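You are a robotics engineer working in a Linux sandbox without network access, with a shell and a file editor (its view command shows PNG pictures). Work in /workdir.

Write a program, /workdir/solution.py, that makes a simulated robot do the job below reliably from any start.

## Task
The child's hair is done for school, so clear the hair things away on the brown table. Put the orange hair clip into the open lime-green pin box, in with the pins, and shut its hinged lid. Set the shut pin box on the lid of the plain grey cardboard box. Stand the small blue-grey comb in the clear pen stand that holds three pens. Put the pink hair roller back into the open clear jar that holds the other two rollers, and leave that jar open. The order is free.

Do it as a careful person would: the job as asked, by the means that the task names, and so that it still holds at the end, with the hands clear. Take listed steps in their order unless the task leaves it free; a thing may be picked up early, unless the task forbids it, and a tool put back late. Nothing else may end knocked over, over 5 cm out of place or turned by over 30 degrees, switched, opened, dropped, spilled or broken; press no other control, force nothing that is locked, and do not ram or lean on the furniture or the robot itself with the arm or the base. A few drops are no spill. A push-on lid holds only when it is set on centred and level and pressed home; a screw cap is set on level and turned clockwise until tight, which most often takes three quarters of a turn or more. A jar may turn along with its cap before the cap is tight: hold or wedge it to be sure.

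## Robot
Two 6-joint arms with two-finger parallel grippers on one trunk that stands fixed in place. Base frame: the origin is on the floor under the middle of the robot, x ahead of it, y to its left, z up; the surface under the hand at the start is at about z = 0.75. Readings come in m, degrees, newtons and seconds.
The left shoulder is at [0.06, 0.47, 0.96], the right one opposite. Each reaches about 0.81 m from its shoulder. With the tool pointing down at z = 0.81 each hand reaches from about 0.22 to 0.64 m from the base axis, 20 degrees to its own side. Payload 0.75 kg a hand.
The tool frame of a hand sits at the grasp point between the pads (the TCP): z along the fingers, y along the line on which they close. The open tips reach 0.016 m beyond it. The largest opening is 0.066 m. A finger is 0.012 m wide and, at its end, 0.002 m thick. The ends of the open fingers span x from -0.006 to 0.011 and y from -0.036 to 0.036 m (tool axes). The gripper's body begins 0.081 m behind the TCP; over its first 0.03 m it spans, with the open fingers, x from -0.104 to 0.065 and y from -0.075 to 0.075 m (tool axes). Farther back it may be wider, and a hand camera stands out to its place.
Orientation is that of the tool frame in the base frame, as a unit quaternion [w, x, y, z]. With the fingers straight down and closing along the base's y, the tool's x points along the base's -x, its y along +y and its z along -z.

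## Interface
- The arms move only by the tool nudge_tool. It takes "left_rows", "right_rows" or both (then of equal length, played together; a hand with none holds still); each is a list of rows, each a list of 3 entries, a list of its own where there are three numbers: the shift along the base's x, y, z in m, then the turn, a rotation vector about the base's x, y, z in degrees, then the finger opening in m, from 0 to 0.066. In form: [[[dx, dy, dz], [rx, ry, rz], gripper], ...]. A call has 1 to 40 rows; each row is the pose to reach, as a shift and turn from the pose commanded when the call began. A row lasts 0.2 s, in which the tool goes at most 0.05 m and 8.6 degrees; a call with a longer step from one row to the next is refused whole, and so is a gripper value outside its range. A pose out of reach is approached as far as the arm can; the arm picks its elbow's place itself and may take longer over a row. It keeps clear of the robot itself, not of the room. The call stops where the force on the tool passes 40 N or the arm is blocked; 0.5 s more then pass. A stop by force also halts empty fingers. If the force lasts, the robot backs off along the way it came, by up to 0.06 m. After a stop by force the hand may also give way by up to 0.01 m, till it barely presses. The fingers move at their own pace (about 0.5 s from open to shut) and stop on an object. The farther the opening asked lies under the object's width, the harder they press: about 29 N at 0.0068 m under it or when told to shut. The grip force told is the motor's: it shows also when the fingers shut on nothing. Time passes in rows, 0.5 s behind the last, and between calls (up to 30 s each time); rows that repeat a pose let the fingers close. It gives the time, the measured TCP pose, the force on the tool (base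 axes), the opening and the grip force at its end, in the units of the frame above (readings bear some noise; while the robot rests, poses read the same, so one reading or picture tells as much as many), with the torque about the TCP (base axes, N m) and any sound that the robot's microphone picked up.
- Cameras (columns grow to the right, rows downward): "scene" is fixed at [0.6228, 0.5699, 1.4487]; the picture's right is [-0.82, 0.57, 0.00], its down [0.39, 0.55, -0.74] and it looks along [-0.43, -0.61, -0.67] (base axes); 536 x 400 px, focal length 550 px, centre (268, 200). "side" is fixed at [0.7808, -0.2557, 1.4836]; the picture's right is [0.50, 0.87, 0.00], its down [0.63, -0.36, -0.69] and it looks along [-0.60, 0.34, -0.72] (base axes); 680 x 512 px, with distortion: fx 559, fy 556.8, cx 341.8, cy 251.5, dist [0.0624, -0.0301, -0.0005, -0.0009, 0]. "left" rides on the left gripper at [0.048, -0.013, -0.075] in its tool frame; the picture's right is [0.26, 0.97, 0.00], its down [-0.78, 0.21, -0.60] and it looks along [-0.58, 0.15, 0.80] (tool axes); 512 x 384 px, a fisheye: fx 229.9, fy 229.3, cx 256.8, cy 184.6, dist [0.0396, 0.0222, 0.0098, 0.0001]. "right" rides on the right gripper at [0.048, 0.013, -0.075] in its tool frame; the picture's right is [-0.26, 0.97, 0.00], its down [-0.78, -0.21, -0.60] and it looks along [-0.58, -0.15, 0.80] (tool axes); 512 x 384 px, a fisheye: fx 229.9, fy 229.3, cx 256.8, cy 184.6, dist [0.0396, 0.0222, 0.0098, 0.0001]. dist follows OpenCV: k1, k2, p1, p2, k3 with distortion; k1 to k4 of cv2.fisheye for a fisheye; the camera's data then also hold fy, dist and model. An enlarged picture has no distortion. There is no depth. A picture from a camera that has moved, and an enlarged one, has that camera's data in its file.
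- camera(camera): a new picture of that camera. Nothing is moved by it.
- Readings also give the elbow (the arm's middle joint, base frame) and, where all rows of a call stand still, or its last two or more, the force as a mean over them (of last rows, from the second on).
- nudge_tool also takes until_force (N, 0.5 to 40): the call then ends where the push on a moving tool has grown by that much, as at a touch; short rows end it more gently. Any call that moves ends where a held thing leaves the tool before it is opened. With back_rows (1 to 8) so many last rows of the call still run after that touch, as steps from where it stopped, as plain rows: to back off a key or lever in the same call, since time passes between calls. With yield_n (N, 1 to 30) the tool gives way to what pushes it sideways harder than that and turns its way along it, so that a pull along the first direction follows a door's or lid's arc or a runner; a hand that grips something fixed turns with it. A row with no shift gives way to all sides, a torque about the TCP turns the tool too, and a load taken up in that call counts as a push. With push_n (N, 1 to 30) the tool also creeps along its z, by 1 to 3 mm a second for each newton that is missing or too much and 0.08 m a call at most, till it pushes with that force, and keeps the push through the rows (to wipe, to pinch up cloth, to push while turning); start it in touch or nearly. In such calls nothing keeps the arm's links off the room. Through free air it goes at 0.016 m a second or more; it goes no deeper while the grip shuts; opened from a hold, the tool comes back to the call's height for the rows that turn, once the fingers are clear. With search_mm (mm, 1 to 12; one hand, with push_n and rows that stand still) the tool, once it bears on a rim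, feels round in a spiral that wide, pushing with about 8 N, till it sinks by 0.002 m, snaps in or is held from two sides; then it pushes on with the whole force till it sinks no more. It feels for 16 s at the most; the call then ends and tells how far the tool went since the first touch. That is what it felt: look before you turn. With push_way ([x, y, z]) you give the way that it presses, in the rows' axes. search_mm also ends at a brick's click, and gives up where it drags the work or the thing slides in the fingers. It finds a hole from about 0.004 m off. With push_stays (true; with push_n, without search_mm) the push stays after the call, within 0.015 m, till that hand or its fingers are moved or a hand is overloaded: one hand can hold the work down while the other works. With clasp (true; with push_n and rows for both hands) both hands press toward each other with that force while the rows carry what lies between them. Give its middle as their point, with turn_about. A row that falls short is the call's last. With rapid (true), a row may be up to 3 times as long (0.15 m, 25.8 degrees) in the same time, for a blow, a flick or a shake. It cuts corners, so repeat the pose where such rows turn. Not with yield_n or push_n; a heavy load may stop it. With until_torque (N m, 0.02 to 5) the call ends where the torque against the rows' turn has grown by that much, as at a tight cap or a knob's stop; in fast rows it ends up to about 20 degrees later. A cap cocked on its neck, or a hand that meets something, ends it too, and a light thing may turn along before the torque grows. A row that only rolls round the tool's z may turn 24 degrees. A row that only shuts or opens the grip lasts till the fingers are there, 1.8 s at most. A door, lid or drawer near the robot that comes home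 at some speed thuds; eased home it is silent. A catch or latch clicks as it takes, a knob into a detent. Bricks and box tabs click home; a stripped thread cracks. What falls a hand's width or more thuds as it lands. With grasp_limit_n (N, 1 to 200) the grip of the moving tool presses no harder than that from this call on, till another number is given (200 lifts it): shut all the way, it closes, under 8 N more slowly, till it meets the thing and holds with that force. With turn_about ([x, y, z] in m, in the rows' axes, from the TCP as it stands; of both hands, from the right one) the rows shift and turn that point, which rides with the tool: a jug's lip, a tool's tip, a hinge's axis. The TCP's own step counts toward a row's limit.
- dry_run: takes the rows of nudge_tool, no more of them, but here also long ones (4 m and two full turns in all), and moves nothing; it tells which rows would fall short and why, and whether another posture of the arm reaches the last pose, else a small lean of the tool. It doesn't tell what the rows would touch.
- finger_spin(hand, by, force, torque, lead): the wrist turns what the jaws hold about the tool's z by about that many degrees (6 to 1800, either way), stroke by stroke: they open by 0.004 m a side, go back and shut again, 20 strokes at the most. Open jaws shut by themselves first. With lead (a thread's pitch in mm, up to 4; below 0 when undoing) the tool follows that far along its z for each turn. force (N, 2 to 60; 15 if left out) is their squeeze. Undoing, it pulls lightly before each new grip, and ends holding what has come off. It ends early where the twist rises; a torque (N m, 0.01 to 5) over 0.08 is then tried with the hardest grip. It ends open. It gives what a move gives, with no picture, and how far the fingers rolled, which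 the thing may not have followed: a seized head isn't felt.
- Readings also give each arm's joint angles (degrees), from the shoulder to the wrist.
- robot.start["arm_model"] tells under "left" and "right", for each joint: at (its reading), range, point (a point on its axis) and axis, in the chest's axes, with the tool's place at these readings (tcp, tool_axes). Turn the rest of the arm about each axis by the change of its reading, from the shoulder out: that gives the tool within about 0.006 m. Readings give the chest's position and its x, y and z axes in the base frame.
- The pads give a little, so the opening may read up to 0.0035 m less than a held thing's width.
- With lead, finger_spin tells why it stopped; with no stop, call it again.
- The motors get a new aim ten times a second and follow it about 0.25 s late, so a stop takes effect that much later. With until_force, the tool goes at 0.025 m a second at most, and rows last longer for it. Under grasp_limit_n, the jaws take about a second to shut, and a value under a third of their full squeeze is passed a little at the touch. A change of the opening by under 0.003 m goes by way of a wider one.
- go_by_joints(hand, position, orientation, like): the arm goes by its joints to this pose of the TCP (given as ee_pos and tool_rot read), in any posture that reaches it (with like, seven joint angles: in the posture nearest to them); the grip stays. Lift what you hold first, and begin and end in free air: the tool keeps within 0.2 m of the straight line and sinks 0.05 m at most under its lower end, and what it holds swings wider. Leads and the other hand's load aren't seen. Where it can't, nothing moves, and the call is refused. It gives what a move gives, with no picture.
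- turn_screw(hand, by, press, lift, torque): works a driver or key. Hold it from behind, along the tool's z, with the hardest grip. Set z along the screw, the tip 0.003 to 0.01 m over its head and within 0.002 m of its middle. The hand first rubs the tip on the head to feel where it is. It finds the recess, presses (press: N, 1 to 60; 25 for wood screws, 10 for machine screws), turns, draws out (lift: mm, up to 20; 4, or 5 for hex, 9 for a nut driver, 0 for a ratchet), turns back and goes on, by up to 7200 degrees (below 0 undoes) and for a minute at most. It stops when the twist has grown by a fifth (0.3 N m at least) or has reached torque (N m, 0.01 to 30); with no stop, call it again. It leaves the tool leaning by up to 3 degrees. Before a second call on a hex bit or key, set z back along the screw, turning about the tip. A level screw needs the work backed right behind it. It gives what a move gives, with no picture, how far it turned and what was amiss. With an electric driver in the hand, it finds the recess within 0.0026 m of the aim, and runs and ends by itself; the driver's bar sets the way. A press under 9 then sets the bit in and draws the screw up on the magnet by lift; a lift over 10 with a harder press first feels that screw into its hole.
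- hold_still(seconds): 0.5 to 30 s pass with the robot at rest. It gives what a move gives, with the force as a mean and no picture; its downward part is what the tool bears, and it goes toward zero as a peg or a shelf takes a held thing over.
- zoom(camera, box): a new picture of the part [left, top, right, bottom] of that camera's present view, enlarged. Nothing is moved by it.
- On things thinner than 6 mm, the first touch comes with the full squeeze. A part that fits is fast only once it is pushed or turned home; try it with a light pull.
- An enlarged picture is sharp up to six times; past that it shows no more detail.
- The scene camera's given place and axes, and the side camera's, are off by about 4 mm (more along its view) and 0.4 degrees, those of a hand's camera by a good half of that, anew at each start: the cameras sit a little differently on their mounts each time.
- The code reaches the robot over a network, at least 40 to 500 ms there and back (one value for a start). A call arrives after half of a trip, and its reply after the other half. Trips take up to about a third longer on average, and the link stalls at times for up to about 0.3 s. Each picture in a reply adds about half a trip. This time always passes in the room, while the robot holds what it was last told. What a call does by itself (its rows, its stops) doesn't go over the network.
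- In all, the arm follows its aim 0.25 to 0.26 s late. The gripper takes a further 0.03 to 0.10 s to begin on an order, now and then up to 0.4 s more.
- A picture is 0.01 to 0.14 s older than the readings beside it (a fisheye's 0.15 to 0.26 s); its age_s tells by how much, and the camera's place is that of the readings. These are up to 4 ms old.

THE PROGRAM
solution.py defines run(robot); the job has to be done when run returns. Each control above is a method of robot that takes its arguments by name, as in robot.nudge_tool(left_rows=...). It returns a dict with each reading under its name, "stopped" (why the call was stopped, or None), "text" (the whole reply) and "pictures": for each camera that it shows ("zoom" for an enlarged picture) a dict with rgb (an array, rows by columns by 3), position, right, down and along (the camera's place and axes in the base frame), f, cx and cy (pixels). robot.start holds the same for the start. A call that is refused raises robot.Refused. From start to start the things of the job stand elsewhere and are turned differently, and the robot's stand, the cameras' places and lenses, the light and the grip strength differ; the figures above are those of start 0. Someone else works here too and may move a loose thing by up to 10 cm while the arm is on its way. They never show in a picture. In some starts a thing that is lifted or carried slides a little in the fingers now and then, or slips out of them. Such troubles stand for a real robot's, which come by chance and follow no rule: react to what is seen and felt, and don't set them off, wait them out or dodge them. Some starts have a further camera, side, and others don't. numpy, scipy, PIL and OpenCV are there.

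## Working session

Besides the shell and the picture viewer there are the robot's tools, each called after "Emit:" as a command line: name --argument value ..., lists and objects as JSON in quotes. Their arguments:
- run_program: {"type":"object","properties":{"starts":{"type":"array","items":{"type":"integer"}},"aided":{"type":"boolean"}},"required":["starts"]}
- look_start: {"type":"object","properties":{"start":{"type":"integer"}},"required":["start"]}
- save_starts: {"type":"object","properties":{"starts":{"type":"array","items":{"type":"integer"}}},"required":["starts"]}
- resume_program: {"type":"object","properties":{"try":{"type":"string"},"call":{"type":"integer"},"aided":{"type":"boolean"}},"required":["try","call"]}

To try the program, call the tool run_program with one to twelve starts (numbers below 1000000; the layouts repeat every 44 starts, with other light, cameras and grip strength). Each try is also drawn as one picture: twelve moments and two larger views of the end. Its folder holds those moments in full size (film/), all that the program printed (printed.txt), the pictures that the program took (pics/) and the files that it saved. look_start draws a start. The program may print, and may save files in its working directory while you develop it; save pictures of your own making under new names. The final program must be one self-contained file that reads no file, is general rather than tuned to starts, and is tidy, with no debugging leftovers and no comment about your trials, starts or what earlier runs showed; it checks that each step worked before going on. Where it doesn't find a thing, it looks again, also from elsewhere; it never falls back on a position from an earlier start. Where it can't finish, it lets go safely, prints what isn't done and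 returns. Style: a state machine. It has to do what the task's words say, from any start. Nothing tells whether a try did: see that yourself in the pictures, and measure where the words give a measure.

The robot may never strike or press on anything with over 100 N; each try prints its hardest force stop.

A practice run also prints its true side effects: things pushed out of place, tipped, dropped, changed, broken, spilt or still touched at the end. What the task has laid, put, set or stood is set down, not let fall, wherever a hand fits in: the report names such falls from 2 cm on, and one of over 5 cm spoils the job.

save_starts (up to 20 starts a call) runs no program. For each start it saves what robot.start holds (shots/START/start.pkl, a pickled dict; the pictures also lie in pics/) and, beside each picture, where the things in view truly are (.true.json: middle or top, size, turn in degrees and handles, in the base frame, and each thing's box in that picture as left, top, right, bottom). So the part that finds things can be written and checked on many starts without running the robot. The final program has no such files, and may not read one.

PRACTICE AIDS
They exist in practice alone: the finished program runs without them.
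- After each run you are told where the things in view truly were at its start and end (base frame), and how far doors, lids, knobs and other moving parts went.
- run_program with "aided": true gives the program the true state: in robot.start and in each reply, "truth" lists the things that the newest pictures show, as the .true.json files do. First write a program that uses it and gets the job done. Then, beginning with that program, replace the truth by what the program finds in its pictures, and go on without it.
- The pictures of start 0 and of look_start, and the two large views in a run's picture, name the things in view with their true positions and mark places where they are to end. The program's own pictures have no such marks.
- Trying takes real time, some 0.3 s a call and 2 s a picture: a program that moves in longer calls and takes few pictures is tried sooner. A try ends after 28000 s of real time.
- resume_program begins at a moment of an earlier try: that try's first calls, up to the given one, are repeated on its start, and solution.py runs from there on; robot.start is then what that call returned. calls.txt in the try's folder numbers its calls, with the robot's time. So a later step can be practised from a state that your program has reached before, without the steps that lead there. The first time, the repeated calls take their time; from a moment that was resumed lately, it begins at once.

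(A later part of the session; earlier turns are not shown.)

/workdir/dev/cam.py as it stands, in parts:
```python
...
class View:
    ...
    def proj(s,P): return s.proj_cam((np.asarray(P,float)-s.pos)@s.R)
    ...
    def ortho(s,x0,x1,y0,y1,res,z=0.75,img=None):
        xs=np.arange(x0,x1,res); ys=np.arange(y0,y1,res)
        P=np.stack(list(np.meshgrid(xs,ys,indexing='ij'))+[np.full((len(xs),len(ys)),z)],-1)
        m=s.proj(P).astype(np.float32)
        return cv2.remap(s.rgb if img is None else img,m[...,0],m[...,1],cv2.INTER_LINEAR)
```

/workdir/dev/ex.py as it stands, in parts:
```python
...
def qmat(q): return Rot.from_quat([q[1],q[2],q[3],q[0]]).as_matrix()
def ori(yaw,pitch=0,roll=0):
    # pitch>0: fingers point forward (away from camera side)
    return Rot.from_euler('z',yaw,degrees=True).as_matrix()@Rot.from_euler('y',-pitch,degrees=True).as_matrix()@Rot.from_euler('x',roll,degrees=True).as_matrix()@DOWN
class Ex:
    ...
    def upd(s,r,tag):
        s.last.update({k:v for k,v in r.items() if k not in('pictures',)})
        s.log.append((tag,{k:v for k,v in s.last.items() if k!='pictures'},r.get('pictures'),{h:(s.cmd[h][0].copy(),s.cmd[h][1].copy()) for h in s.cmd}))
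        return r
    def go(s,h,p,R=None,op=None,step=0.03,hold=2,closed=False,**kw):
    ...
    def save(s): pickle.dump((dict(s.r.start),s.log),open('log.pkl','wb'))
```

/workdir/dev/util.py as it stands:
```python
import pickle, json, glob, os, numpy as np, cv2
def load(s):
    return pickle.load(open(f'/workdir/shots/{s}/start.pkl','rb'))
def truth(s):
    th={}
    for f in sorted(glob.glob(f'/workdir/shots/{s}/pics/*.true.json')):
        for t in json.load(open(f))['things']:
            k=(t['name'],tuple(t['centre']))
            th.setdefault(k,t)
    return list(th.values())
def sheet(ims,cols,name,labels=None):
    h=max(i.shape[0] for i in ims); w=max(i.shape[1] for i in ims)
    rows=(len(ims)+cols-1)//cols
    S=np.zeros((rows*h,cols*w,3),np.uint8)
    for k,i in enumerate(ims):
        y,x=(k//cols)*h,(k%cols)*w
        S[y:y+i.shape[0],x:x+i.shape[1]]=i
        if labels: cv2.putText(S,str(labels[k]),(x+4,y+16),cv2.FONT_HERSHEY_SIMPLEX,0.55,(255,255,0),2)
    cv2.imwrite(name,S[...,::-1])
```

View /workdir/v/a.png

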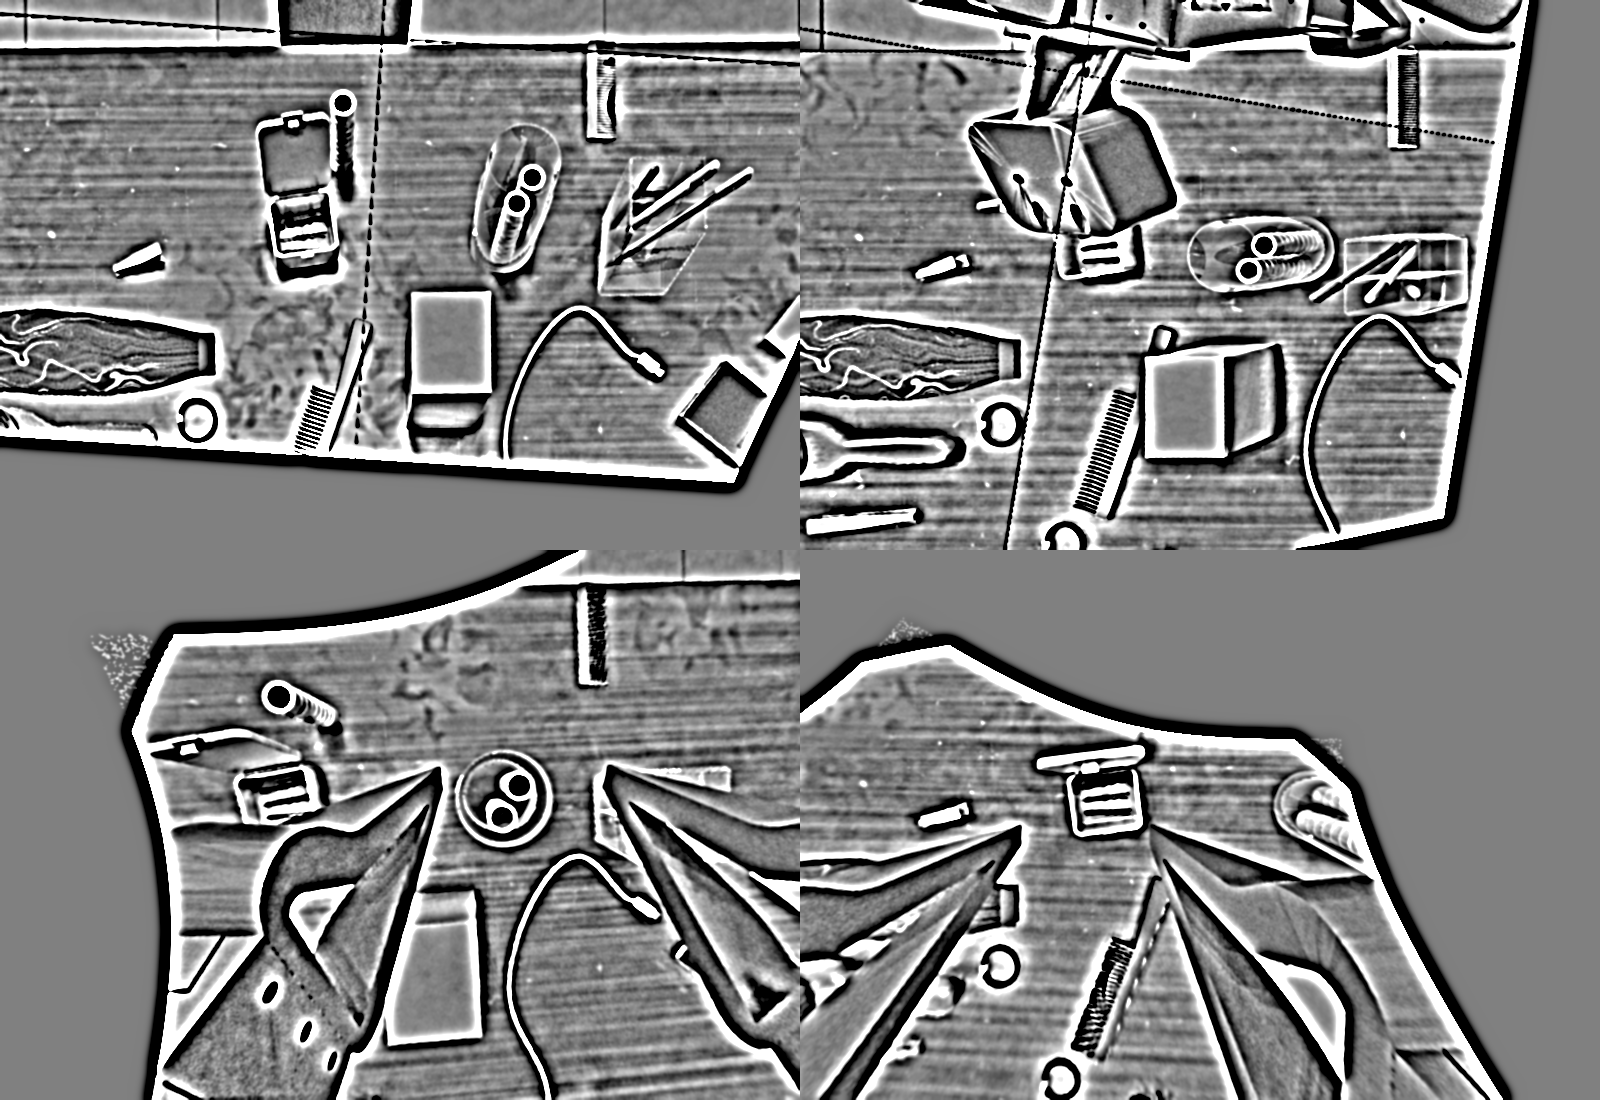

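```bash
cd /workdir/dev; cat > loc.py <<'EOF'
from cam import *
import copy
Z=0.75
X0,X1,Y0,Y1,RES=0.1,0.95,-0.55,0.65,0.001
def blur(a,s): return cv2.GaussianBlur(a,(0,0),s)
def wood_colour(v):
    o=v.ortho(0.3,0.65,-0.25,0.3,0.004).reshape(-1,3).astype(np.float32)
    o=o[(o[:,0]>o[:,1]*1.12)&(o[:,1]>o[:,2]*0.98)&(o[:,0]>50)&(o[:,1]<o[:,2]*1.5)]
    return np.median(o,0)
def wood_mask(v):
    w=wood_colour(v); a=blur(v.rgb.astype(np.float32),0.7)+1
    L=np.log(a/w); lum=L.mean(-1)
    rg=L[...,0]-L[...,1]; gb=L[...,1]-L[...,2]
    rg0=np.log(w[0]/w[1])
    ok=(lum>-0.55)&(lum<0.45)&(rg>-0.6*rg0)&(rg<0.22)&(np.abs(gb)<0.15)
    return ok
def texture(v,chroma=False):
    ok=wood_mask(v).astype(np.uint8)
    ok=cv2.erode(ok,np.ones((3,3),np.uint8))
    ok[:2]=ok[-2:]=0; ok[:,:2]=ok[:,-2:]=0
    a=v.rgb.astype(np.float32)
    g=np.log(a@np.float32([0.4,0.45,0.15])+5)
    return g,ok.astype(np.float32)
def flat(v,tex,box,res=RES,s1=1.0,s2=5.0):
    x0,x1,y0,y1=box
    g,ok=tex
    xs=x0+res*np.arange(int(round((x1-x0)/res))); ys=y0+res*np.arange(int(round((y1-y0)/res)))
    P=np.stack(list(np.meshgrid(xs,ys,indexing='ij'))+[np.full((len(xs),len(ys)),Z)],-1)
    m=v.proj(P).astype(np.float32)
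    d=P-v.pos; r=np.linalg.norm(d,axis=-1); foot=r*r/(v.pos[2]-Z)/v.f[0]
    G=cv2.remap(g,m[...,0],m[...,1],cv2.INTER_LINEAR)
    M=(cv2.remap(ok,m[...,0],m[...,1],cv2.INTER_LINEAR)>0.99)&(foot<0.0035)&((d@v.R[:,2])>0.05*r)
    M=M.astype(np.float32)
    a=s1*0.001/res; b=s2*0.001/res
    Mb=blur(M,b)
    T=blur(G*M,a)/(blur(M,a)+1e-4)-blur(G*M,b)/(Mb+1e-4)
    M*=(Mb>0.5)
    e=np.sqrt(blur(T*T*M,b*1.5)/(blur(M,b*1.5)+1e-4)+0.008**2)
    T=np.clip(T/e,-3,3)*M
    W=M/(1+(foot/0.0018)**2).astype(np.float32)
    return T.astype(np.float32),W.astype(np.float32),P
class Map:
    def __init__(s):
        sh=(int(round((X1-X0)/RES)),int(round((Y1-Y0)/RES)))
        s.S=np.zeros(sh,np.float32); s.W=np.zeros(sh,np.float32)
    def add(s,v,k=1.0):
        T,W,_=flat(v,texture(v),(X0,X1,Y0,Y1))
        s.S+=T*W*k; s.W+=W*k
        s.T=s.S/(s.W+0.1)
def moved(v,d):
    w=copy.copy(v); w.pos=v.pos+d[:3]; w.R=Rot.from_rotvec(d[3:]).as_matrix()@v.R
    return w
def window(v):
    h=v.pos[2]-Z; rad=min(0.30,0.1+1.2*h)
    c=v.pos[:2]+v.R[:2,2]*min(h,0.15)
    i0=int(max(0,(c[0]-rad-X0)/RES))//2*2; j0=int(max(0,(c[1]-rad-Y0)/RES))//2*2
    i1=int(min((X1-X0)/RES,(c[0]+rad-X0)/RES))//2*2; j1=int(min((Y1-Y0)/RES,(c[1]+rad-Y0)/RES))//2*2
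    return (X0+i0*RES,X0+i1*RES,Y0+j0*RES,Y0+j1*RES),(slice(i0,i1),slice(j0,j1))
def search(mp,v,tex,sp,sr,rng):
    box,sl=window(v)
    T,W,P=flat(v,tex,box)
    T=T[::2,::2]; W=W[::2,::2]; P=P[::2,::2]
    n=10; K=28
    M=np.pad(mp.T[::2,::2],K+n); i0=sl[0].start//2; j0=sl[1].start//2
    maps=[]; pts=[]
    for i in range(n,T.shape[0]-n,n+2):
        for j in range(n,T.shape[1]-n,n+2):
            w=W[i-n:i+n+1,j-n:j+n+1]
            if (w>0).mean()<0.5: continue
            t=T[i-n:i+n+1,j-n:j+n+1]*w
            a=M[i0+i:i0+i+2*(K+n)+1,j0+j:j0+j+2*(K+n)+1]
            c=cv2.matchTemplate(a,t,cv2.TM_CCORR)/t.size
            c[0]=c[-1]=c[:,0]=c[:,-1]=0
            maps.append(cv2.resize(c,(4*K+2,4*K+2),interpolation=cv2.INTER_CUBIC)); pts.append(P[i,j])
    maps=np.array(maps); pts=np.array(pts,np.float32); rays=(pts-v.pos).astype(np.float32)
    idx=np.arange(len(pts))*maps.shape[1]*maps.shape[2]; fl=maps.ravel()
    sig=np.array([sp]*3+[sr]*3)
    def score(D):
        R=Rot.from_rotvec(D[:,3:]).as_matrix().astype(np.float32); c=(v.pos+D[:,:3]).astype(np.float32)
        d=R@rays.T
        k=(Z-c[:,2:3])/np.minimum(d[:,2],-1e-3)
        u=np.clip(((c[:,0:1]+d[:,0]*k-pts[:,0])/RES+2*K+1).astype(np.int32),0,4*K+1)
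        w=np.clip(((c[:,1:2]+d[:,1]*k-pts[:,1])/RES+2*K+1).astype(np.int32),0,4*K+1)
        return fl[idx+u*maps.shape[2]+w].sum(1)
    D=rng.normal(size=(30000,6))*sig
    S=np.concatenate([score(D[k:k+5000]) for k in range(0,len(D),5000)])
    h=v.pos[2]-Z
    for keep,kids,st in ((300,20,1),(150,30,.7),(60,50,.5),(30,60,.3),(10,100,.2)):
        b=np.argsort(-S)[:keep]; D,S=D[b],S[b]
        N=rng.normal(size=(keep,kids,6))*np.array([.002,.002,.003,.012,.012,.012])*st
        N[...,0]+=N[...,4]*h*0.9; N[...,1]-=N[...,3]*h*0.9
        N[:,0]=0
        C=D[:,None]+N; s=score(C.reshape(-1,6)).reshape(keep,kids)
        k=s.argmax(1); D=C[np.arange(keep),k]; S=s.max(1)
    return moved(v,D[S.argmax()]),S.max()/len(pts),len(pts)
def refine(mp,v,tex,iters=6):
    for it in range(iters):
        box,sl=window(v)
        T,W,P=flat(v,tex,box)
        M=mp.T[sl]; Wm=mp.W[sl]/(mp.W[sl]+0.3)
        agree=blur(T*M,8)/np.sqrt(blur(T*T,8)*blur(M*M,8)+1e-3)
        w=W*Wm*np.clip(agree,0,1)**2
        w*=cv2.erode(((W>0)&(Wm>0)).astype(np.uint8),np.ones((3,3),np.uint8))
        sel=w>0.01; sel[1::2]=False
        gxm,gym=np.gradient(M); gxt,gyt=np.gradient(T)
        d=(P-v.pos)[sel]
        def jac(gx,gy):
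            g=np.stack([gx[sel],gy[sel],-(gx[sel]*d[:,0]+gy[sel]*d[:,1])/d[:,2]],-1)/RES
            return np.concatenate([g,np.cross(d,g)],1)
        Jm,Jt=jac(gxm,gym),jac(gxt,gyt); ww=w[sel][:,None]
        H=(Jm*ww).T@Jt; H=(H+H.T)/2
        step=np.linalg.solve(H,((Jm+Jt)/2*ww).T@(T-M)[sel])
        v=moved(v,step)
        if np.abs(step[:3]).max()<1e-4 and np.abs(step[3:]).max()<5e-4: break
    q=(T*M*W).sum()/np.sqrt((T*T*W*(Wm>0)).sum()*(M*M*W).sum())
    return v,q,np.sqrt(np.abs(np.diag(np.linalg.inv(H))))*3,it
EOF
cat > t1.py <<'EOF'
from util import *; from loc import *; from ex import qmat
import time,sys
st,log=pickle.load(open('../runs/006_start2/log.pkl','rb'))
P=[(t,list(p.values())[0],r) for t,r,p,_ in log if p]
np.set_printoptions(suppress=True,linewidth=200)
rng=np.random.default_rng(0)
for name,ix in (('scene',[0]),('scenezoom',[1,2,3,4])):
    mp=Map()
    for i in ix: mp.add(View(P[i][1]))
    print(name)
    for i,(t,p,r) in enumerate(P):
        if t not in('cam left','cam right'): continue
        v=View(p); tex=texture(v); t0=time.time()
        w,s,n=search(mp,v,tex,0.007,np.radians(3),rng); t1=time.time()
        w2,q,sd,it=refine(mp,w,tex)
        h=t[4:]; E=w2.R@v.R.T; tcp=w2.pos+E@(np.array(r[h+'_ee_pos'])-v.pos)
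        print(i,h[0],'s%.2f n%d q%.2f it%d'%(s,n,q,it),'dtcp',np.round((tcp-r[h+'_ee_pos'])*1000,1),'rot',np.round(Rot.from_matrix(E).as_rotvec(degrees=True),2),'sd',np.round(sd[:3]*1000,1),np.round(np.degrees(sd[3:]),2),'t %.1f %.1f'%(t1-t0,time.time()-t1))
EOF
python3 t1.py
```

```text
scene
10 l s0.09 n290 q0.67 it2 dtcp [-7.8 -0.6  2. ] rot [ 3.08 -1.95 -2.99] sd [1.1 1.2 0.3] [0.2  0.18 0.08] t 0.6 0.3
12 l s0.06 n216 q0.64 it2 dtcp [-9.4 -0.9  3.6] rot [ 3.66 -2.24 -4.25] sd [1.6 2.2 1.5] [0.43 0.41 0.16] t 0.4 0.3
14 l s0.09 n246 q0.68 it1 dtcp [-7.3 -3.6 -1. ] rot [ 2.42 -2.44 -2.43] sd [0.9 1.  0.4] [0.19 0.17 0.08] t 0.3 0.2
16 l s0.13 n204 q0.78 it2 dtcp [-8.6 -1.2  3.5] rot [ 2.83 -3.11 -4.63] sd [0.8 1.6 0.9] [0.26 0.19 0.1 ] t 0.3 0.3
17 l s0.13 n158 q0.78 it2 dtcp [-9.9 -1.7  2.9] rot [ 2.29 -2.73 -5.7 ] sd [0.5 1.2 0.7] [0.22 0.17 0.11] t 0.3 0.3
18 l s0.15 n94 q0.79 it2 dtcp [-11.   -2.2   2.3] rot [ 1.94 -2.43 -6.18] sd [0.5 1.3 0.7] [0.24 0.21 0.15] t 0.2 0.2
19 l s0.13 n193 q0.80 it1 dtcp [-10.   -1.3   3.1] rot [ 2.84 -3.52 -4.69] sd [2.  1.6 1.2] [0.26 0.44 0.1 ] t 0.4 0.2
20 r s0.08 n251 q0.81 it1 dtcp [-7.6  1.1  2.9] rot [-1.19 -1.09  0.7 ] sd [1.8 1.2 0.7] [0.18 0.37 0.06] t 0.5 0.2
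21 r s0.10 n172 q0.80 it1 dtcp [-7.6  0.7  2.6] rot [-1.18 -1.05  1.15] sd [1.5 1.2 0.8] [0.23 0.44 0.08] t 0.4 0.2
22 r s0.07 n155 q0.67 it2 dtcp [-7.  -1.8  2.5] rot [-0.85 -1.24  1.18] sd [1.3 1.3 0.6] [0.22 0.33 0.12] t 0.3 0.4
23 r s0.05 n149 q0.70 it2 dtcp [-5.3 -1.9  2.3] rot [-0.64 -1.2   1.15] sd [1.6 1.6 0.9] [0.27 0.31 0.19] t 0.3 0.4
24 r s0.10 n144 q0.76 it1 dtcp [-3.8 -0.5  1.8] rot [-0.46 -0.89  1.02] sd [0.9 1.3 1. ] [0.18 0.25 0.12] t 0.3 0.2
25 r s0.05 n136 q0.64 it1 dtcp [-6.2 -2.3  2.2] rot [-0.74 -1.18  1.2 ] sd [1.4 1.4 0.6] [0.26 0.3  0.16] t 0.3 0.2
26 r s0.08 n122 q0.73 it2 dtcp [-7.6  2.2  2.8] rot [-1.05 -1.04  1.22] sd [1.8 1.5 1.6] [0.41 0.35 0.27] t 0.3 0.3
27 r s0.16 n125 q0.82 it3 dtcp [-6.7 -0.8  2.7] rot [-1.24 -1.02  1.62] sd [1.5 1.5 1.1] [0.4  0.44 0.14] t 0.2 0.4
28 r s0.17 n84 q0.76 it1 dtcp [-7.  -0.3  2.4] rot [-1.13 -0.74  1.83] sd [1.1 1.1 1. ] [0.35 0.45 0.17] t 0.2 0.2
29 r s0.12 n92 q0.79 it3 dtcp [-8.   2.2  2.8] rot [-1.02 -0.95  1.86] sd [1.6 2.1 2.7] [0.59 0.69 0.38] t 0.2 0.4
30 r s0.14 n162 q0.79 it2 dtcp [-5.5 -1.1  1.6] rot [-1.26 -0.71  1.24] sd [1.1 1.5 0.7] [0.31 0.28 0.12] t 0.3 0.4
31 r s0.14 n141 q0.81 it2 dtcp [-8.3 -1.2  0.8] rot [-1.38 -0.85  1.62] sd [1.8 1.3 0.7] [0.34 0.53 0.1 ] t 0.3 0.3
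32 r s0.16 n98 q0.81 it1 dtcp [-5.7  0.3  3.7] rot [-1.04 -0.87  1.62] sd [2.1 1.7 1.7] [0.48 0.62 0.18] t 0.2 0.2
33 r s0.16 n124 q0.82 it2 dtcp [-6.8 -0.7  2.7] rot [-1.29 -1.    1.62] sd [1.5 1.5 1.1] [0.4  0.43 0.14] t 0.3 0.3
scenezoom
10 l s0.10 n290 q0.67 it2 dtcp [-8.  -0.4  2. ] rot [ 3.04 -1.98 -2.99] sd [0.9 1.  0.2] [0.15 0.15 0.06] t 0.5 0.4
12 l s0.07 n216 q0.66 it2 dtcp [-9.3 -0.6  4. ] rot [ 3.6  -2.16 -4.28] sd [1.3 1.7 1.2] [0.34 0.32 0.12] t 0.4 0.3
14 l s0.11 n246 q0.70 it1 dtcp [-7.4 -3.3 -1. ] rot [ 2.41 -2.49 -2.44] sd [0.7 0.8 0.3] [0.15 0.13 0.06] t 0.5 0.2
16 l s0.14 n204 q0.80 it2 dtcp [-8.7 -0.9  3.4] rot [ 2.76 -3.14 -4.66] sd [0.6 1.1 0.7] [0.18 0.15 0.06] t 0.4 0.4
17 l s0.15 n158 q0.81 it2 dtcp [-9.9 -1.4  2.9] rot [ 2.24 -2.75 -5.73] sd [0.4 0.8 0.5] [0.15 0.13 0.07] t 0.3 0.3
18 l s0.17 n94 q0.84 it2 dtcp [-10.9  -2.    2.2] rot [ 1.9  -2.43 -6.2 ] sd [0.3 0.7 0.5] [0.15 0.15 0.09] t 0.2 0.2
19 l s0.14 n193 q0.82 it1 dtcp [-9.9 -0.9  3.1] rot [ 2.76 -3.51 -4.72] sd [1.5 1.1 0.9] [0.18 0.32 0.07] t 0.4 0.2
20 r s0.10 n251 q0.81 it1 dtcp [-7.7  1.2  3.1] rot [-1.2  -1.12  0.72] sd [1.4 0.9 0.6] [0.14 0.28 0.05] t 0.4 0.2
21 r s0.11 n172 q0.81 it1 dtcp [-7.7  0.8  2.6] rot [-1.22 -1.07  1.16] sd [1.1 0.9 0.6] [0.18 0.34 0.06] t 0.3 0.2
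22 r s0.07 n155 q0.68 it2 dtcp [-7.2 -1.7  2.5] rot [-0.86 -1.29  1.18] sd [1.  1.  0.5] [0.17 0.24 0.09] t 0.2 0.3
23 r s0.06 n149 q0.70 it1 dtcp [-5.5 -2.   2.4] rot [-0.66 -1.23  1.13] sd [1.3 1.2 0.8] [0.22 0.25 0.15] t 0.3 0.2
24 r s0.12 n144 q0.79 it1 dtcp [-3.7 -0.5  1.9] rot [-0.45 -0.85  1.01] sd [0.6 1.  0.8] [0.13 0.19 0.1 ] t 0.3 0.2
25 r s0.06 n136 q0.64 it2 dtcp [-6.3 -2.3  2.3] rot [-0.71 -1.19  1.21] sd [1.1 1.1 0.5] [0.21 0.24 0.13] t 0.3 0.3
26 r s0.09 n122 q0.75 it1 dtcp [-7.5  2.5  2.9] rot [-1.06 -1.    1.23] sd [1.2 1.1 1.2] [0.3  0.24 0.2 ] t 0.3 0.2
27 r s0.18 n125 q0.84 it3 dtcp [-6.9 -0.8  3. ] rot [-1.19 -1.08  1.63] sd [1.1 1.1 0.8] [0.3  0.31 0.1 ] t 0.3 0.5
28 r s0.20 n84 q0.78 it3 dtcp [-7.2 -0.3  2.4] rot [-1.15 -0.93  1.82] sd [0.7 0.8 0.8] [0.26 0.3  0.12] t 0.2 0.4
29 r s0.14 n92 q0.81 it3 dtcp [-8.2  2.4  3. ] rot [-1.   -0.96  1.89] sd [1.1 1.5 1.9] [0.42 0.46 0.27] t 0.3 0.4
30 r s0.17 n162 q0.82 it2 dtcp [-5.7 -1.   2. ] rot [-1.25 -0.8   1.25] sd [0.8 1.1 0.5] [0.24 0.2  0.1 ] t 0.2 0.3
31 r s0.16 n141 q0.82 it3 dtcp [-8.3 -1.2  0.9] rot [-1.37 -0.84  1.63] sd [1.3 1.  0.6] [0.27 0.39 0.08] t 0.3 0.4
32 r s0.18 n98 q0.83 it3 dtcp [-5.9  0.4  3.9] rot [-1.05 -0.96  1.62] sd [1.4 1.3 1.2] [0.36 0.4  0.12] t 0.1 0.4
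33 r s0.19 n124 q0.84 it2 dtcp [-7.1 -0.7  3. ] rot [-1.24 -1.09  1.63] sd [1.1 1.1 0.8] [0.3  0.32 0.1 ] t 0.3 0.3
numpy/_core/fromnumeric.py:3860: RuntimeWarning: Mean of empty slice.
  return _methods._mean(a, axis=axis, dtype=dtype,
numpy/_core/_methods.py:136: RuntimeWarning: invalid value encountered in divide
  ret = um.true_divide(
```

```bash
cd /workdir; cat > solution.py <<'EOF'
import sys; sys.path.insert(0,'/workdir/dev')
from ex import *
def run(robot):
    e=Ex(robot)
    h='right'
    p=np.array([0.45,-0.2,0.88])
    e.go(h,p,ori(0))
    for i in range(4): e.upd(robot.hold_still(seconds=1.0),'hold')
    for ax in (2,0,1):
        for d in [0.002]*8+[-0.002]*14+[0.002]*6:
            p[ax]+=d; e.go(h,p.copy(),ori(0),hold=1)
    for i in range(4): e.upd(robot.hold_still(seconds=1.0),'hold')
    for yaw in (20,40,60,40,20,0): 
        e.go(h,p,ori(yaw)); e.upd(robot.hold_still(seconds=1.0),'hold')
    for i in range(6): e.go(h,p,ori(0))
    for z in (0.95,0.88,0.82,0.88):
        p[2]=z; e.go(h,p.copy(),ori(0),hold=0); e.upd(robot.hold_still(seconds=0.5),'hold'); e.upd(robot.hold_still(seconds=0.5),'hold');e.upd(robot.hold_still(seconds=2),'hold')
    print(robot.dry_run(right_rows=[[[0.6,0,0],[0,0,0],0.05]]))
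    print(robot.dry_run(right_rows=[[[-0.25,0.1,-0.1],[0,-40,0],0.05]]))
    e.save()
    import builtins; print('\n'*3000)
EOF
cat > dev/kin.py <<'EOF'
import numpy as np
from scipy.spatial.transform import Rotation as Rot
class Kin:
    def __init__(s,st,h):
        m=st['arm_model'][h]; s.ix=[0,1,3,4,5,6]
        s.q0=np.radians(np.array(m['at'])[s.ix]); s.pt=np.array(m['point'])[s.ix]+st['chest position']; s.ax=np.array(m['axis'])[s.ix]
        s.ax/=np.linalg.norm(s.ax,axis=1,keepdims=True)
        s.p0=np.array(m['tcp'])+st['chest position']; U,_,V=np.linalg.svd(np.array(m['tool_axes']).T); s.R0=U@V
        s.lim=np.radians(np.array(m['range'])[s.ix])
    def fk(s,q):
        R=np.eye(3); t=np.zeros(3); A=[];P=[]
        for a,p,d in zip(s.ax,s.pt,q-s.q0):
            A.append(R@a); P.append(R@p+t)
            Q=Rot.from_rotvec(a*d).as_matrix(); t=t+R@(p-Q@p); R=R@Q
        p=R@s.p0+t; A=np.array(A); P=np.array(P)
        return p,R@s.R0,np.vstack([np.cross(A,p-P).T,A.T])
    def ik(s,p,R,q):
        q=q.copy()
        for _ in range(30):
            a,B,J=s.fk(q); e=np.r_[p-a,Rot.from_matrix(R@B.T).as_rotvec()]
            if np.abs(e).max()<1e-6: break
            q+=np.linalg.solve(J.T@J+1e-6*np.eye(6),J.T@e)
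        return q
EOF
```

```text
(no output)
```

Emit:
run_program --starts '[2]' --aided true

```text
start 2: the program ran to its end; ended at 146 s after 129 calls; force stops 0; side effects: none; picture: runs/007_start2/film.png
truly, at the start (base frame, m): orange hair clip middle [0.469, -0.21, 0.751], turned 107.0 degrees; pin box middle [0.447, -0.046, 0.76], turned 98.0 degrees; pin box lid middle [0.407, -0.051, 0.799], turned to 101.1 degrees (shut 0.0, open 115.0); gift box lid middle [0.59, 0.09, 0.811], turned -90.0 degrees; fine comb middle [0.301, 0.25, 0.751], turned -90.0 degrees; pen stand middle [0.47, 0.28, 0.788], turned -90.0 degrees; hair roller middle [0.37, -0.007, 0.78], turned 98.0 degrees; roller jar middle [0.45, 0.15, 0.794], turned -90.0 degrees; pen middle [0.463, 0.253, 0.811], turned -91.0 degrees; hair roller middle [0.443, 0.163, 0.784], turned -145.0 degrees; pen middle [0.463, 0.286, 0.812], turned -87.0 degrees; hair roller middle [0.466, 0.15, 0.784], turned -145.0 degrees; pen middle [0.48, 0.292, 0.808], turned -89.0 degrees; hair pin middle [0.433, -0.048, 0.755], turned 103.0 degrees; hair pin middle [0.447, -0.046, 0.755], turned 98.0 degrees; hair pin middle [0.461, -0.044, 0.755], turned 93.0 degrees
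truly, at the end (base frame, m): orange hair clip middle [0.469, -0.21, 0.751], turned 107.0 degrees; pin box middle [0.447, -0.046, 0.76], turned 98.0 degrees; pin box lid middle [0.407, -0.051, 0.799], turned to 101.1 degrees (shut 0.0, open 115.0); gift box lid middle [0.59, 0.09, 0.811], turned -90.0 degrees; fine comb middle [0.301, 0.25, 0.751], turned -90.0 degrees; pen stand middle [0.47, 0.28, 0.788], turned -90.0 degrees; hair roller middle [0.37, -0.007, 0.78], turned 98.0 degrees; roller jar middle [0.45, 0.15, 0.794], turned -90.0 degrees; orange hair clip jaw middle [0.468, -0.208, 0.758], turned to -0.0 degrees (shut 0.0, open 26.0); hair piece middle [0.56, -0.275, 0.753], its own corners [[0.541, -0.135, 0.753], [0.521, -0.375, 0.753], [0.593, -0.415, 0.753], [0.579, -0.135, 0.753]], 100% lying open; hair pin middle [0.433, -0.048, 0.755], turned 103.0 degrees; hair pin middle [0.447, -0.046, 0.755], turned 98.0 degrees; hair pin middle [0.461, -0.044, 0.755], turned 93.0 degrees; hair band middle [0.625, -0.153, 0.752]; hairbrush middle [0.648, -0.308, 0.77], turned -90.0 degrees; dressing comb middle [0.62, -0.028, 0.752], turned -20.0 degrees
truly, parts that move: pin box lid turns from 0 (shut) to 115 (open) degrees: 101.1 at the start, 101.1 to 101.1 on the way, 101.1 at the end; orange hair clip jaw turns from 0 (shut) to 26 (open) degrees: -0 at the start, -0 to -0 on the way, -0 at the end
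```

```bash
cd /workdir/dev; grep -a "'text'" ../runs/007_start2/printed.txt | cut -c1-700; python3 -c "
from util import *; from kin import *; from ex import qmat
np.set_printoptions(suppress=True,linewidth=200,formatter={'float':lambda x:'%5.1f'%x})
st,log=pickle.load(open('../runs/007_start2/log.pkl','rb'))
K=Kin(st,'right')
for n,(t,r,p,c) in enumerate(log):
    if 33<n<88 and n%3: continue
    q=np.radians(np.array(r['right_joint angles'])[K.ix]); P=np.array(r['right_ee_pos']); R=qmat(r['right_tool_rot'])
    qc=K.ik(*c['right'],q)
    print(n,t[0],'%.1f'%r['t'],(c['right'][0]-[.45,-.2,.88])*1000,(P-[.45,-.2,.88])*1000,'dq',np.degrees(q-qc)[:5],np.array(r['right_wrist_force']).round().astype(int)) 
print((K.fk(q)[0]-P)*1000)
"
```

```text
{'stopped': None, 'text': 'right hand would fall short: row 1 (row 1: joint 2 at its end (1 is at the shoulder); short by 0.458 m and 0.0 degrees; no clear posture reaches the last pose from here)', 'right hand would fall short': 'row 1 (row 1: joint 2 at its end (1 is at the shoulder); short by 0.458 m and 0.0 degrees; no clear posture reaches the last pose from here)', 'truth': [{'name': 'orange hair clip', 'centre': [0.469, -0.21, 0.751], 'size': [0.05, 0.012, 0.002], 'yaw': 107.0, 'tilt': 0, 'foot_top_z': [0.75, 0.752]}, {'name': 'pin box', 'centre': [0.447, -0.046, 0.76], 'size': [0.063, 0.057, 0.02], 'yaw': 98.0, 'tilt': 0, 'foot_top_z': [0.75, 0.77]}, {'name': 'pin box lid', 'centre':
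{'stopped': None, 'text': "right hand would fall short: row 1 (row 1: the arm would meet the robot's body; short by 0.059 m and 8.0 degrees; no clear posture reaches the last pose from here)", 'right hand would fall short': "row 1 (row 1: the arm would meet the robot's body; short by 0.059 m and 8.0 degrees; no clear posture reaches the last pose from here)", 'truth': [{'name': 'orange hair clip', 'centre': [0.469, -0.21, 0.751], 'size': [0.05, 0.012, 0.002], 'yaw': 107.0, 'tilt': 0, 'foot_top_z': [0.75, 0.752]}, {'name': 'pin box', 'centre': [0.447, -0.046, 0.76], 'size': [0.063, 0.057, 0.02], 'yaw': 98.0, 'tilt': 0, 'foot_top_z': [0.75, 0.77]}, {'name': 'pin box lid', 'centre': [0.407, -0.
0 g 3.0 [  0.0   0.0   0.0] [ -2.6  -1.8   5.1] dq [ -0.2  -1.2   1.0   0.5  -0.2] [-4 -2  4]
1 h 4.5 [  0.0   0.0   0.0] [ -2.5  -1.9   4.8] dq [ -0.2  -1.2   1.0   0.5  -0.3] [-3 -1  4]
2 h 6.1 [  0.0   0.0   0.0] [ -2.5  -2.0   4.6] dq [ -0.2  -1.2   1.0   0.5  -0.3] [-4 -1  4]
3 h 7.7 [  0.0   0.0   0.0] [ -2.4  -2.3   4.2] dq [ -0.3  -1.1   1.0   0.5  -0.3] [-4 -1  3]
4 h 9.2 [  0.0   0.0   0.0] [ -2.3  -2.4   4.0] dq [ -0.3  -1.1   1.1   0.5  -0.3] [-3 -2  3]
5 g 10.2 [  0.0   0.0   2.0] [ -2.3  -2.4   3.9] dq [ -0.3  -1.0   1.2   0.5  -0.6] [-8 -5  0]
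6 g 11.1 [  0.0   0.0   4.0] [ -2.8  -2.8   4.0] dq [ -0.3  -0.8   1.4   0.5  -0.7] [-6 -3 -1]
7 g 12.1 [  0.0   0.0   6.0] [ -3.2  -3.3   4.1] dq [ -0.3  -0.7   1.5   0.5  -0.8] [-7 -5 -2]
8 g 13.1 [  0.0   0.0   8.0] [ -3.7  -3.8   4.6] dq [ -0.3  -0.5   1.6   0.5  -0.7] [-10  -8  -4]
9 g 14.0 [  0.0   0.0  10.0] [ -4.2  -3.7   5.7] dq [ -0.3  -0.4   1.6   0.5  -0.5] [-11  -8  -5]
10 g 15.0 [  0.0   0.0  12.0] [ -4.6  -4.1   6.2] dq [ -0.3  -0.2   1.6   0.5  -0.5] [-9 -7 -4]
11 g 16.0 [  0.0   0.0  14.0] [ -4.9  -4.3   6.6] dq [ -0.3  -0.1   1.7   0.5  -0.7] [-4 -4 -5]
12 g 16.9 [  0.0   0.0  16.0] [ -5.0  -4.5   7.4] dq [ -0.3   0.0   1.8   0.5  -0.8] [-8 -4 -5]
13 g 17.9 [  0.0   0.0  14.0] [ -4.7  -4.3   7.8] dq [ -0.3  -0.1   1.5   0.5  -0.4] [-10  -6  -4]
14 g 18.8 [  0.0   0.0  12.0] [ -4.3  -4.0   7.9] dq [ -0.3  -0.2   1.3   0.5  -0.2] [ 3  2 -1]
15 g 19.8 [  0.0   0.0  10.0] [ -3.3  -3.3   7.8] dq [ -0.3  -0.4   1.2   0.5  -0.2] [1 1 1]
16 g 20.8 [  0.0   0.0   8.0] [ -2.2  -2.6   7.8] dq [ -0.3  -0.5   1.0   0.5  -0.2] [4 2 3]
17 g 21.7 [  0.0   0.0   6.0] [ -1.8  -2.3   7.6] dq [ -0.3  -0.7   0.8   0.5  -0.1] [2 1 2]
18 g 22.7 [  0.0   0.0   4.0] [ -1.3  -1.9   7.2] dq [ -0.3  -0.8   0.8   0.5  -0.2] [6 4 5]
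19 g 23.6 [  0.0   0.0   2.0] [ -1.0  -1.9   6.2] dq [ -0.3  -1.0   0.8   0.5  -0.3] [5 3 5]
20 g 24.6 [  0.0   0.0   0.0] [ -1.3  -2.0   5.2] dq [ -0.3  -1.1   0.8   0.6  -0.3] [5 3 6]
21 g 25.6 [  0.0   0.0  -2.0] [ -1.2  -1.9   3.6] dq [ -0.3  -1.3   0.9   0.6  -0.3] [4 4 6]
22 g 26.5 [  0.0   0.0  -4.0] [ -0.8  -1.7   2.5] dq [ -0.3  -1.2   0.8   0.6  -0.2] [2 1 6]
23 g 27.5 [  0.0   0.0  -6.0] [ -1.0  -1.9   1.2] dq [ -0.3  -1.4   0.9   0.6  -0.2] [4 2 6]
24 g 28.4 [  0.0   0.0  -8.0] [ -1.0  -1.8  -1.7] dq [ -0.3  -1.2   0.8   0.6  -0.2] [2 2 5]
25 g 29.4 [  0.0   0.0 -10.0] [ -0.6  -1.6  -3.4] dq [ -0.3  -1.2   0.7   0.6  -0.2] [2 2 6]
26 g 30.4 [  0.0   0.0 -12.0] [ -1.4  -2.0  -6.5] dq [ -0.3  -1.2   0.9   0.6  -0.3] [-1  0  5]
27 g 31.3 [  0.0   0.0 -10.0] [ -1.5  -2.1  -6.7] dq [ -0.3  -1.0   1.1   0.6  -0.6] [0 0 2]
28 g 32.3 [  0.0   0.0  -8.0] [ -1.9  -2.3  -6.9] dq [ -0.3  -0.8   1.2   0.6  -0.8] [-2 -2  0]
29 g 33.3 [  0.0   0.0  -6.0] [ -2.6  -2.8  -6.9] dq [ -0.3  -0.7   1.4   0.6  -0.8] [-5 -4 -1]
30 g 34.2 [  0.0   0.0  -4.0] [ -3.5  -3.4  -7.0] dq [ -0.3  -0.5   1.5   0.6  -0.8] [-8 -6 -2]
31 g 35.2 [  0.0   0.0  -2.0] [ -4.1  -4.1  -6.7] dq [ -0.3  -0.4   1.6   0.6  -0.8] [-8 -6 -3]
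32 g 36.2 [  0.0   0.0   0.0] [ -4.7  -4.5  -6.1] dq [ -0.3  -0.2   1.7   0.6  -0.7] [-8 -6 -5]
33 g 37.1 [  2.0   0.0   0.0] [ -3.3  -3.5  -4.0] dq [ -0.1  -0.5   1.8   0.6  -0.7] [-12  -7  -3]
36 g 40.0 [  8.0   0.0   0.0] [  3.7  -2.5   1.7] dq [ -0.1  -1.2   1.7   0.6  -0.7] [-16 -10  -2]
39 g 42.9 [ 14.0   0.0   0.0] [ 10.4  -1.4   1.7] dq [ -0.1  -1.1   1.4   0.6  -0.6] [-16 -10  -1]
42 g 45.8 [ 12.0   0.0   0.0] [ 11.2  -2.6   0.2] dq [ -0.4  -0.4   0.8   0.6  -0.3] [8 5 5]
45 g 48.7 [  6.0   0.0   0.0] [  4.9  -3.4  -6.6] dq [ -0.5   0.4   0.6   0.6  -0.2] [13  8  1]
48 g 51.5 [  0.0   0.0   0.0] [ -2.3  -4.6 -11.7] dq [ -0.5   1.0   0.7   0.6  -0.2] [18 11 -3]
51 g 54.4 [ -6.0   0.0   0.0] [ -8.3  -4.9 -12.1] dq [ -0.5   1.0   0.7   0.6  -0.2] [18 11 -2]
54 g 57.3 [-12.0   0.0   0.0] [-14.8  -4.8 -11.4] dq [ -0.5   0.9   0.8   0.6  -0.3] [18 11 -2]
57 g 60.2 [ -6.0   0.0   0.0] [-11.5  -2.7  -7.0] dq [ -0.1  -0.0   1.5   0.6  -0.6] [-9 -6 -5]
60 g 63.1 [  0.0   0.0   0.0] [ -4.6  -2.6  -0.2] dq [ -0.2  -0.9   1.6   0.6  -0.7] [-15  -9  -2]
63 g 66.0 [  0.0   6.0   0.0] [ -3.0   1.3   1.8] dq [ -0.5  -1.2   1.7   0.6  -0.7] [-14 -11  -2]
66 g 68.8 [  0.0  12.0   0.0] [ -2.6   7.7   2.0] dq [ -0.4  -1.2   1.6   0.6  -0.7] [-15 -12  -2]
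69 g 71.7 [  0.0  14.0   0.0] [ -3.2  11.1   2.2] dq [ -0.2  -1.2   1.5   0.6  -0.6] [-11  -8  -1]
72 g 74.6 [  0.0   8.0   0.0] [ -3.5   7.0  -0.6] dq [ -0.1  -0.5   1.0   0.6  -0.4] [10  7  3]
75 g 77.5 [  0.0   2.0   0.0] [ -3.3  -0.2  -5.1] dq [ -0.2   0.1   0.9   0.6  -0.2] [11  8  0]
78 g 80.4 [  0.0  -4.0   0.0] [ -4.3  -6.6  -9.8] dq [ -0.2   0.7   0.9   0.6  -0.3] [16 12 -2]
81 g 83.3 [  0.0 -10.0   0.0] [ -4.7 -12.6 -11.4] dq [ -0.2   0.9   0.9   0.6  -0.3] [16 11 -2]
84 g 86.2 [  0.0  -8.0   0.0] [ -5.0 -13.9 -10.4] dq [ -0.5   0.3   1.6   0.6  -0.5] [-2 -2 -6]
87 g 89.0 [  0.0  -2.0   0.0] [ -4.9  -7.7  -6.6] dq [ -0.5  -0.3   1.9   0.6  -0.7] [-8 -7 -4]
88 g 90.0 [  0.0   0.0   0.0] [ -4.4  -5.3  -4.5] dq [ -0.5  -0.5   1.7   0.6  -0.7] [-10  -7  -4]
89 h 91.5 [  0.0   0.0   0.0] [ -4.1  -4.9  -4.1] dq [ -0.4  -0.5   1.7   0.6  -0.7] [-9 -6 -3]
90 h 93.1 [  0.0   0.0   0.0] [ -3.9  -4.5  -3.7] dq [ -0.4  -0.5   1.6   0.6  -0.7] [-7 -7 -4]
91 h 94.7 [  0.0   0.0   0.0] [ -3.7  -4.3  -3.3] dq [ -0.4  -0.5   1.5   0.6  -0.6] [-5 -5 -3]
92 h 96.2 [  0.0   0.0   0.0] [ -3.4  -4.3  -3.0] dq [ -0.4  -0.5   1.5   0.6  -0.6] [-6 -4 -2]
93 g 97.8 [  0.0   0.0   0.0] [ -4.7  -3.7  -1.8] dq [ -0.4  -0.5   1.2   0.9  -0.1] [-11  -7  -2]
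94 h 99.3 [  0.0   0.0   0.0] [ -4.4  -3.5  -1.5] dq [ -0.4  -0.5   1.2   0.9  -0.1] [-11  -6  -1]
95 g 100.9 [  0.0   0.0   0.0] [ -4.3  -3.1  -1.4] dq [ -0.4  -0.5   1.1   1.1   0.0] [-10  -5  -2]
96 h 102.4 [  0.0   0.0   0.0] [ -4.0  -3.1  -1.2] dq [ -0.5  -0.5   1.0   1.1   0.0] [-7 -4 -2]
97 g 104.0 [  0.0   0.0   0.0] [ -4.4  -2.9   0.8] dq [ -0.5  -0.5   0.6   1.3   0.7] [-6 -3  1]
98 h 105.5 [  0.0   0.0   0.0] [ -4.1  -2.9   0.8] dq [ -0.5  -0.4   0.6   1.3   0.7] [-6 -2  1]
99 g 107.1 [  0.0   0.0   0.0] [ -3.1  -3.3   0.6] dq [ -0.5  -0.4   0.6   1.1   0.5] [ 1 -1  3]
100 h 108.9 [  0.0   0.0   0.0] [ -3.1  -3.3   0.5] dq [ -0.5  -0.4   0.6   1.1   0.5] [ 0 -1  2]
101 g 110.6 [  0.0   0.0   0.0] [ -2.1  -2.9   0.3] dq [ -0.5  -0.4   0.6   0.9   0.2] [8 4 3]
102 h 112.1 [  0.0   0.0   0.0] [ -1.9  -2.3  -0.3] dq [ -0.5  -0.4   0.7   0.9  -0.1] [8 5 4]
103 g 113.7 [  0.0   0.0   0.0] [ -2.1  -3.3  -1.5] dq [ -0.5  -0.4   1.0   0.7  -0.4] [10  6  2]
104 h 115.2 [  0.0   0.0   0.0] [ -2.4  -3.4  -1.7] dq [ -0.4  -0.4   1.1   0.7  -0.4] [9 5 2]
105 g 116.4 [  0.0   0.0   0.0] [ -2.5  -3.5  -1.9] dq [ -0.4  -0.4   1.1   0.7  -0.4] [8 6 2]
106 g 117.6 [  0.0   0.0   0.0] [ -2.7  -3.4  -2.2] dq [ -0.4  -0.4   1.1   0.7  -0.5] [7 5 1]
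107 g 118.7 [  0.0   0.0   0.0] [ -2.8  -3.4  -2.3] dq [ -0.4  -0.4   1.2   0.7  -0.5] [5 4 1]
108 g 119.9 [  0.0   0.0   0.0] [ -2.9  -3.5  -2.4] dq [ -0.4  -0.4   1.2   0.7  -0.5] [6 3 0]
109 g 121.0 [  0.0   0.0   0.0] [ -3.0  -3.5  -2.4] dq [ -0.4  -0.4   1.2   0.8  -0.5] [5 3 1]
110 g 122.2 [  0.0   0.0   0.0] [ -3.1  -3.5  -2.5] dq [ -0.4  -0.4   1.2   0.8  -0.5] [5 3 0]
111 g 123.4 [  0.0   0.0  70.0] [ -4.5  -4.1  54.0] dq [ -0.4   0.7   2.0   0.8  -1.0] [ 0 -1 -9]
112 h 124.4 [  0.0   0.0  70.0] [ -4.5  -4.3  54.7] dq [ -0.4   0.6   1.9   0.8  -0.8] [ 1  1 -8]
113 h 125.5 [  0.0   0.0  70.0] [ -4.3  -4.1  55.2] dq [ -0.4   0.6   1.8   0.8  -0.8] [ 2  1 -8]
114 h 128.0 [  0.0   0.0  70.0] [ -3.9  -3.8  56.6] dq [ -0.4   0.5   1.7   0.8  -0.8] [ 4  2 -6]
115 g 129.2 [  0.0   0.0   0.0] [ -0.5  -1.4   7.4] dq [ -0.4  -1.3   0.6   0.8  -0.2] [4 2 5]
116 h 130.2 [  0.0   0.0   0.0] [ -0.7  -1.3   6.4] dq [ -0.4  -1.2   0.7   0.8  -0.3] [4 2 7]
117 h 131.3 [  0.0   0.0   0.0] [ -0.9  -1.3   6.0] dq [ -0.4  -1.2   0.8   0.8  -0.3] [1 1 4]
118 h 133.8 [  0.0   0.0   0.0] [ -1.2  -1.5   4.9] dq [ -0.4  -1.0   0.8   0.8  -0.3] [-2 -3  4]
119 g 135.0 [  0.0   0.0 -60.0] [ -0.4  -1.2 -53.0] dq [ -0.4  -1.3   0.8   0.8  -0.3] [4 2 6]
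120 h 136.1 [  0.0   0.0 -60.0] [ -0.6  -1.3 -53.9] dq [ -0.4  -1.3   1.0   0.8  -0.5] [4 2 6]
121 h 137.1 [  0.0   0.0 -60.0] [ -0.8  -1.4 -54.3] dq [ -0.4  -1.3   1.0   0.8  -0.5] [2 2 5]
122 h 139.7 [  0.0   0.0 -60.0] [ -1.5  -1.7 -55.3] dq [ -0.4  -1.2   1.1   0.8  -0.5] [0 0 5]
123 g 140.8 [  0.0   0.0   0.0] [ -7.1  -5.0 -16.1] dq [ -0.4   0.8   1.9   0.8  -1.0] [-2 -2 -8]
124 h 141.9 [  0.0   0.0   0.0] [ -6.7  -5.1 -15.2] dq [ -0.4   0.8   1.9   0.8  -0.9] [-1  0 -9]
125 h 142.9 [  0.0   0.0   0.0] [ -6.4  -4.8 -14.6] dq [ -0.4   0.7   1.8   0.8  -0.9] [-2 -1 -8]
126 h 145.5 [  0.0   0.0   0.0] [ -6.0  -4.6 -13.6] dq [ -0.4   0.7   1.7   0.8  -0.9] [ 0  0 -6]
[ -0.0  -0.2  -0.4]
```

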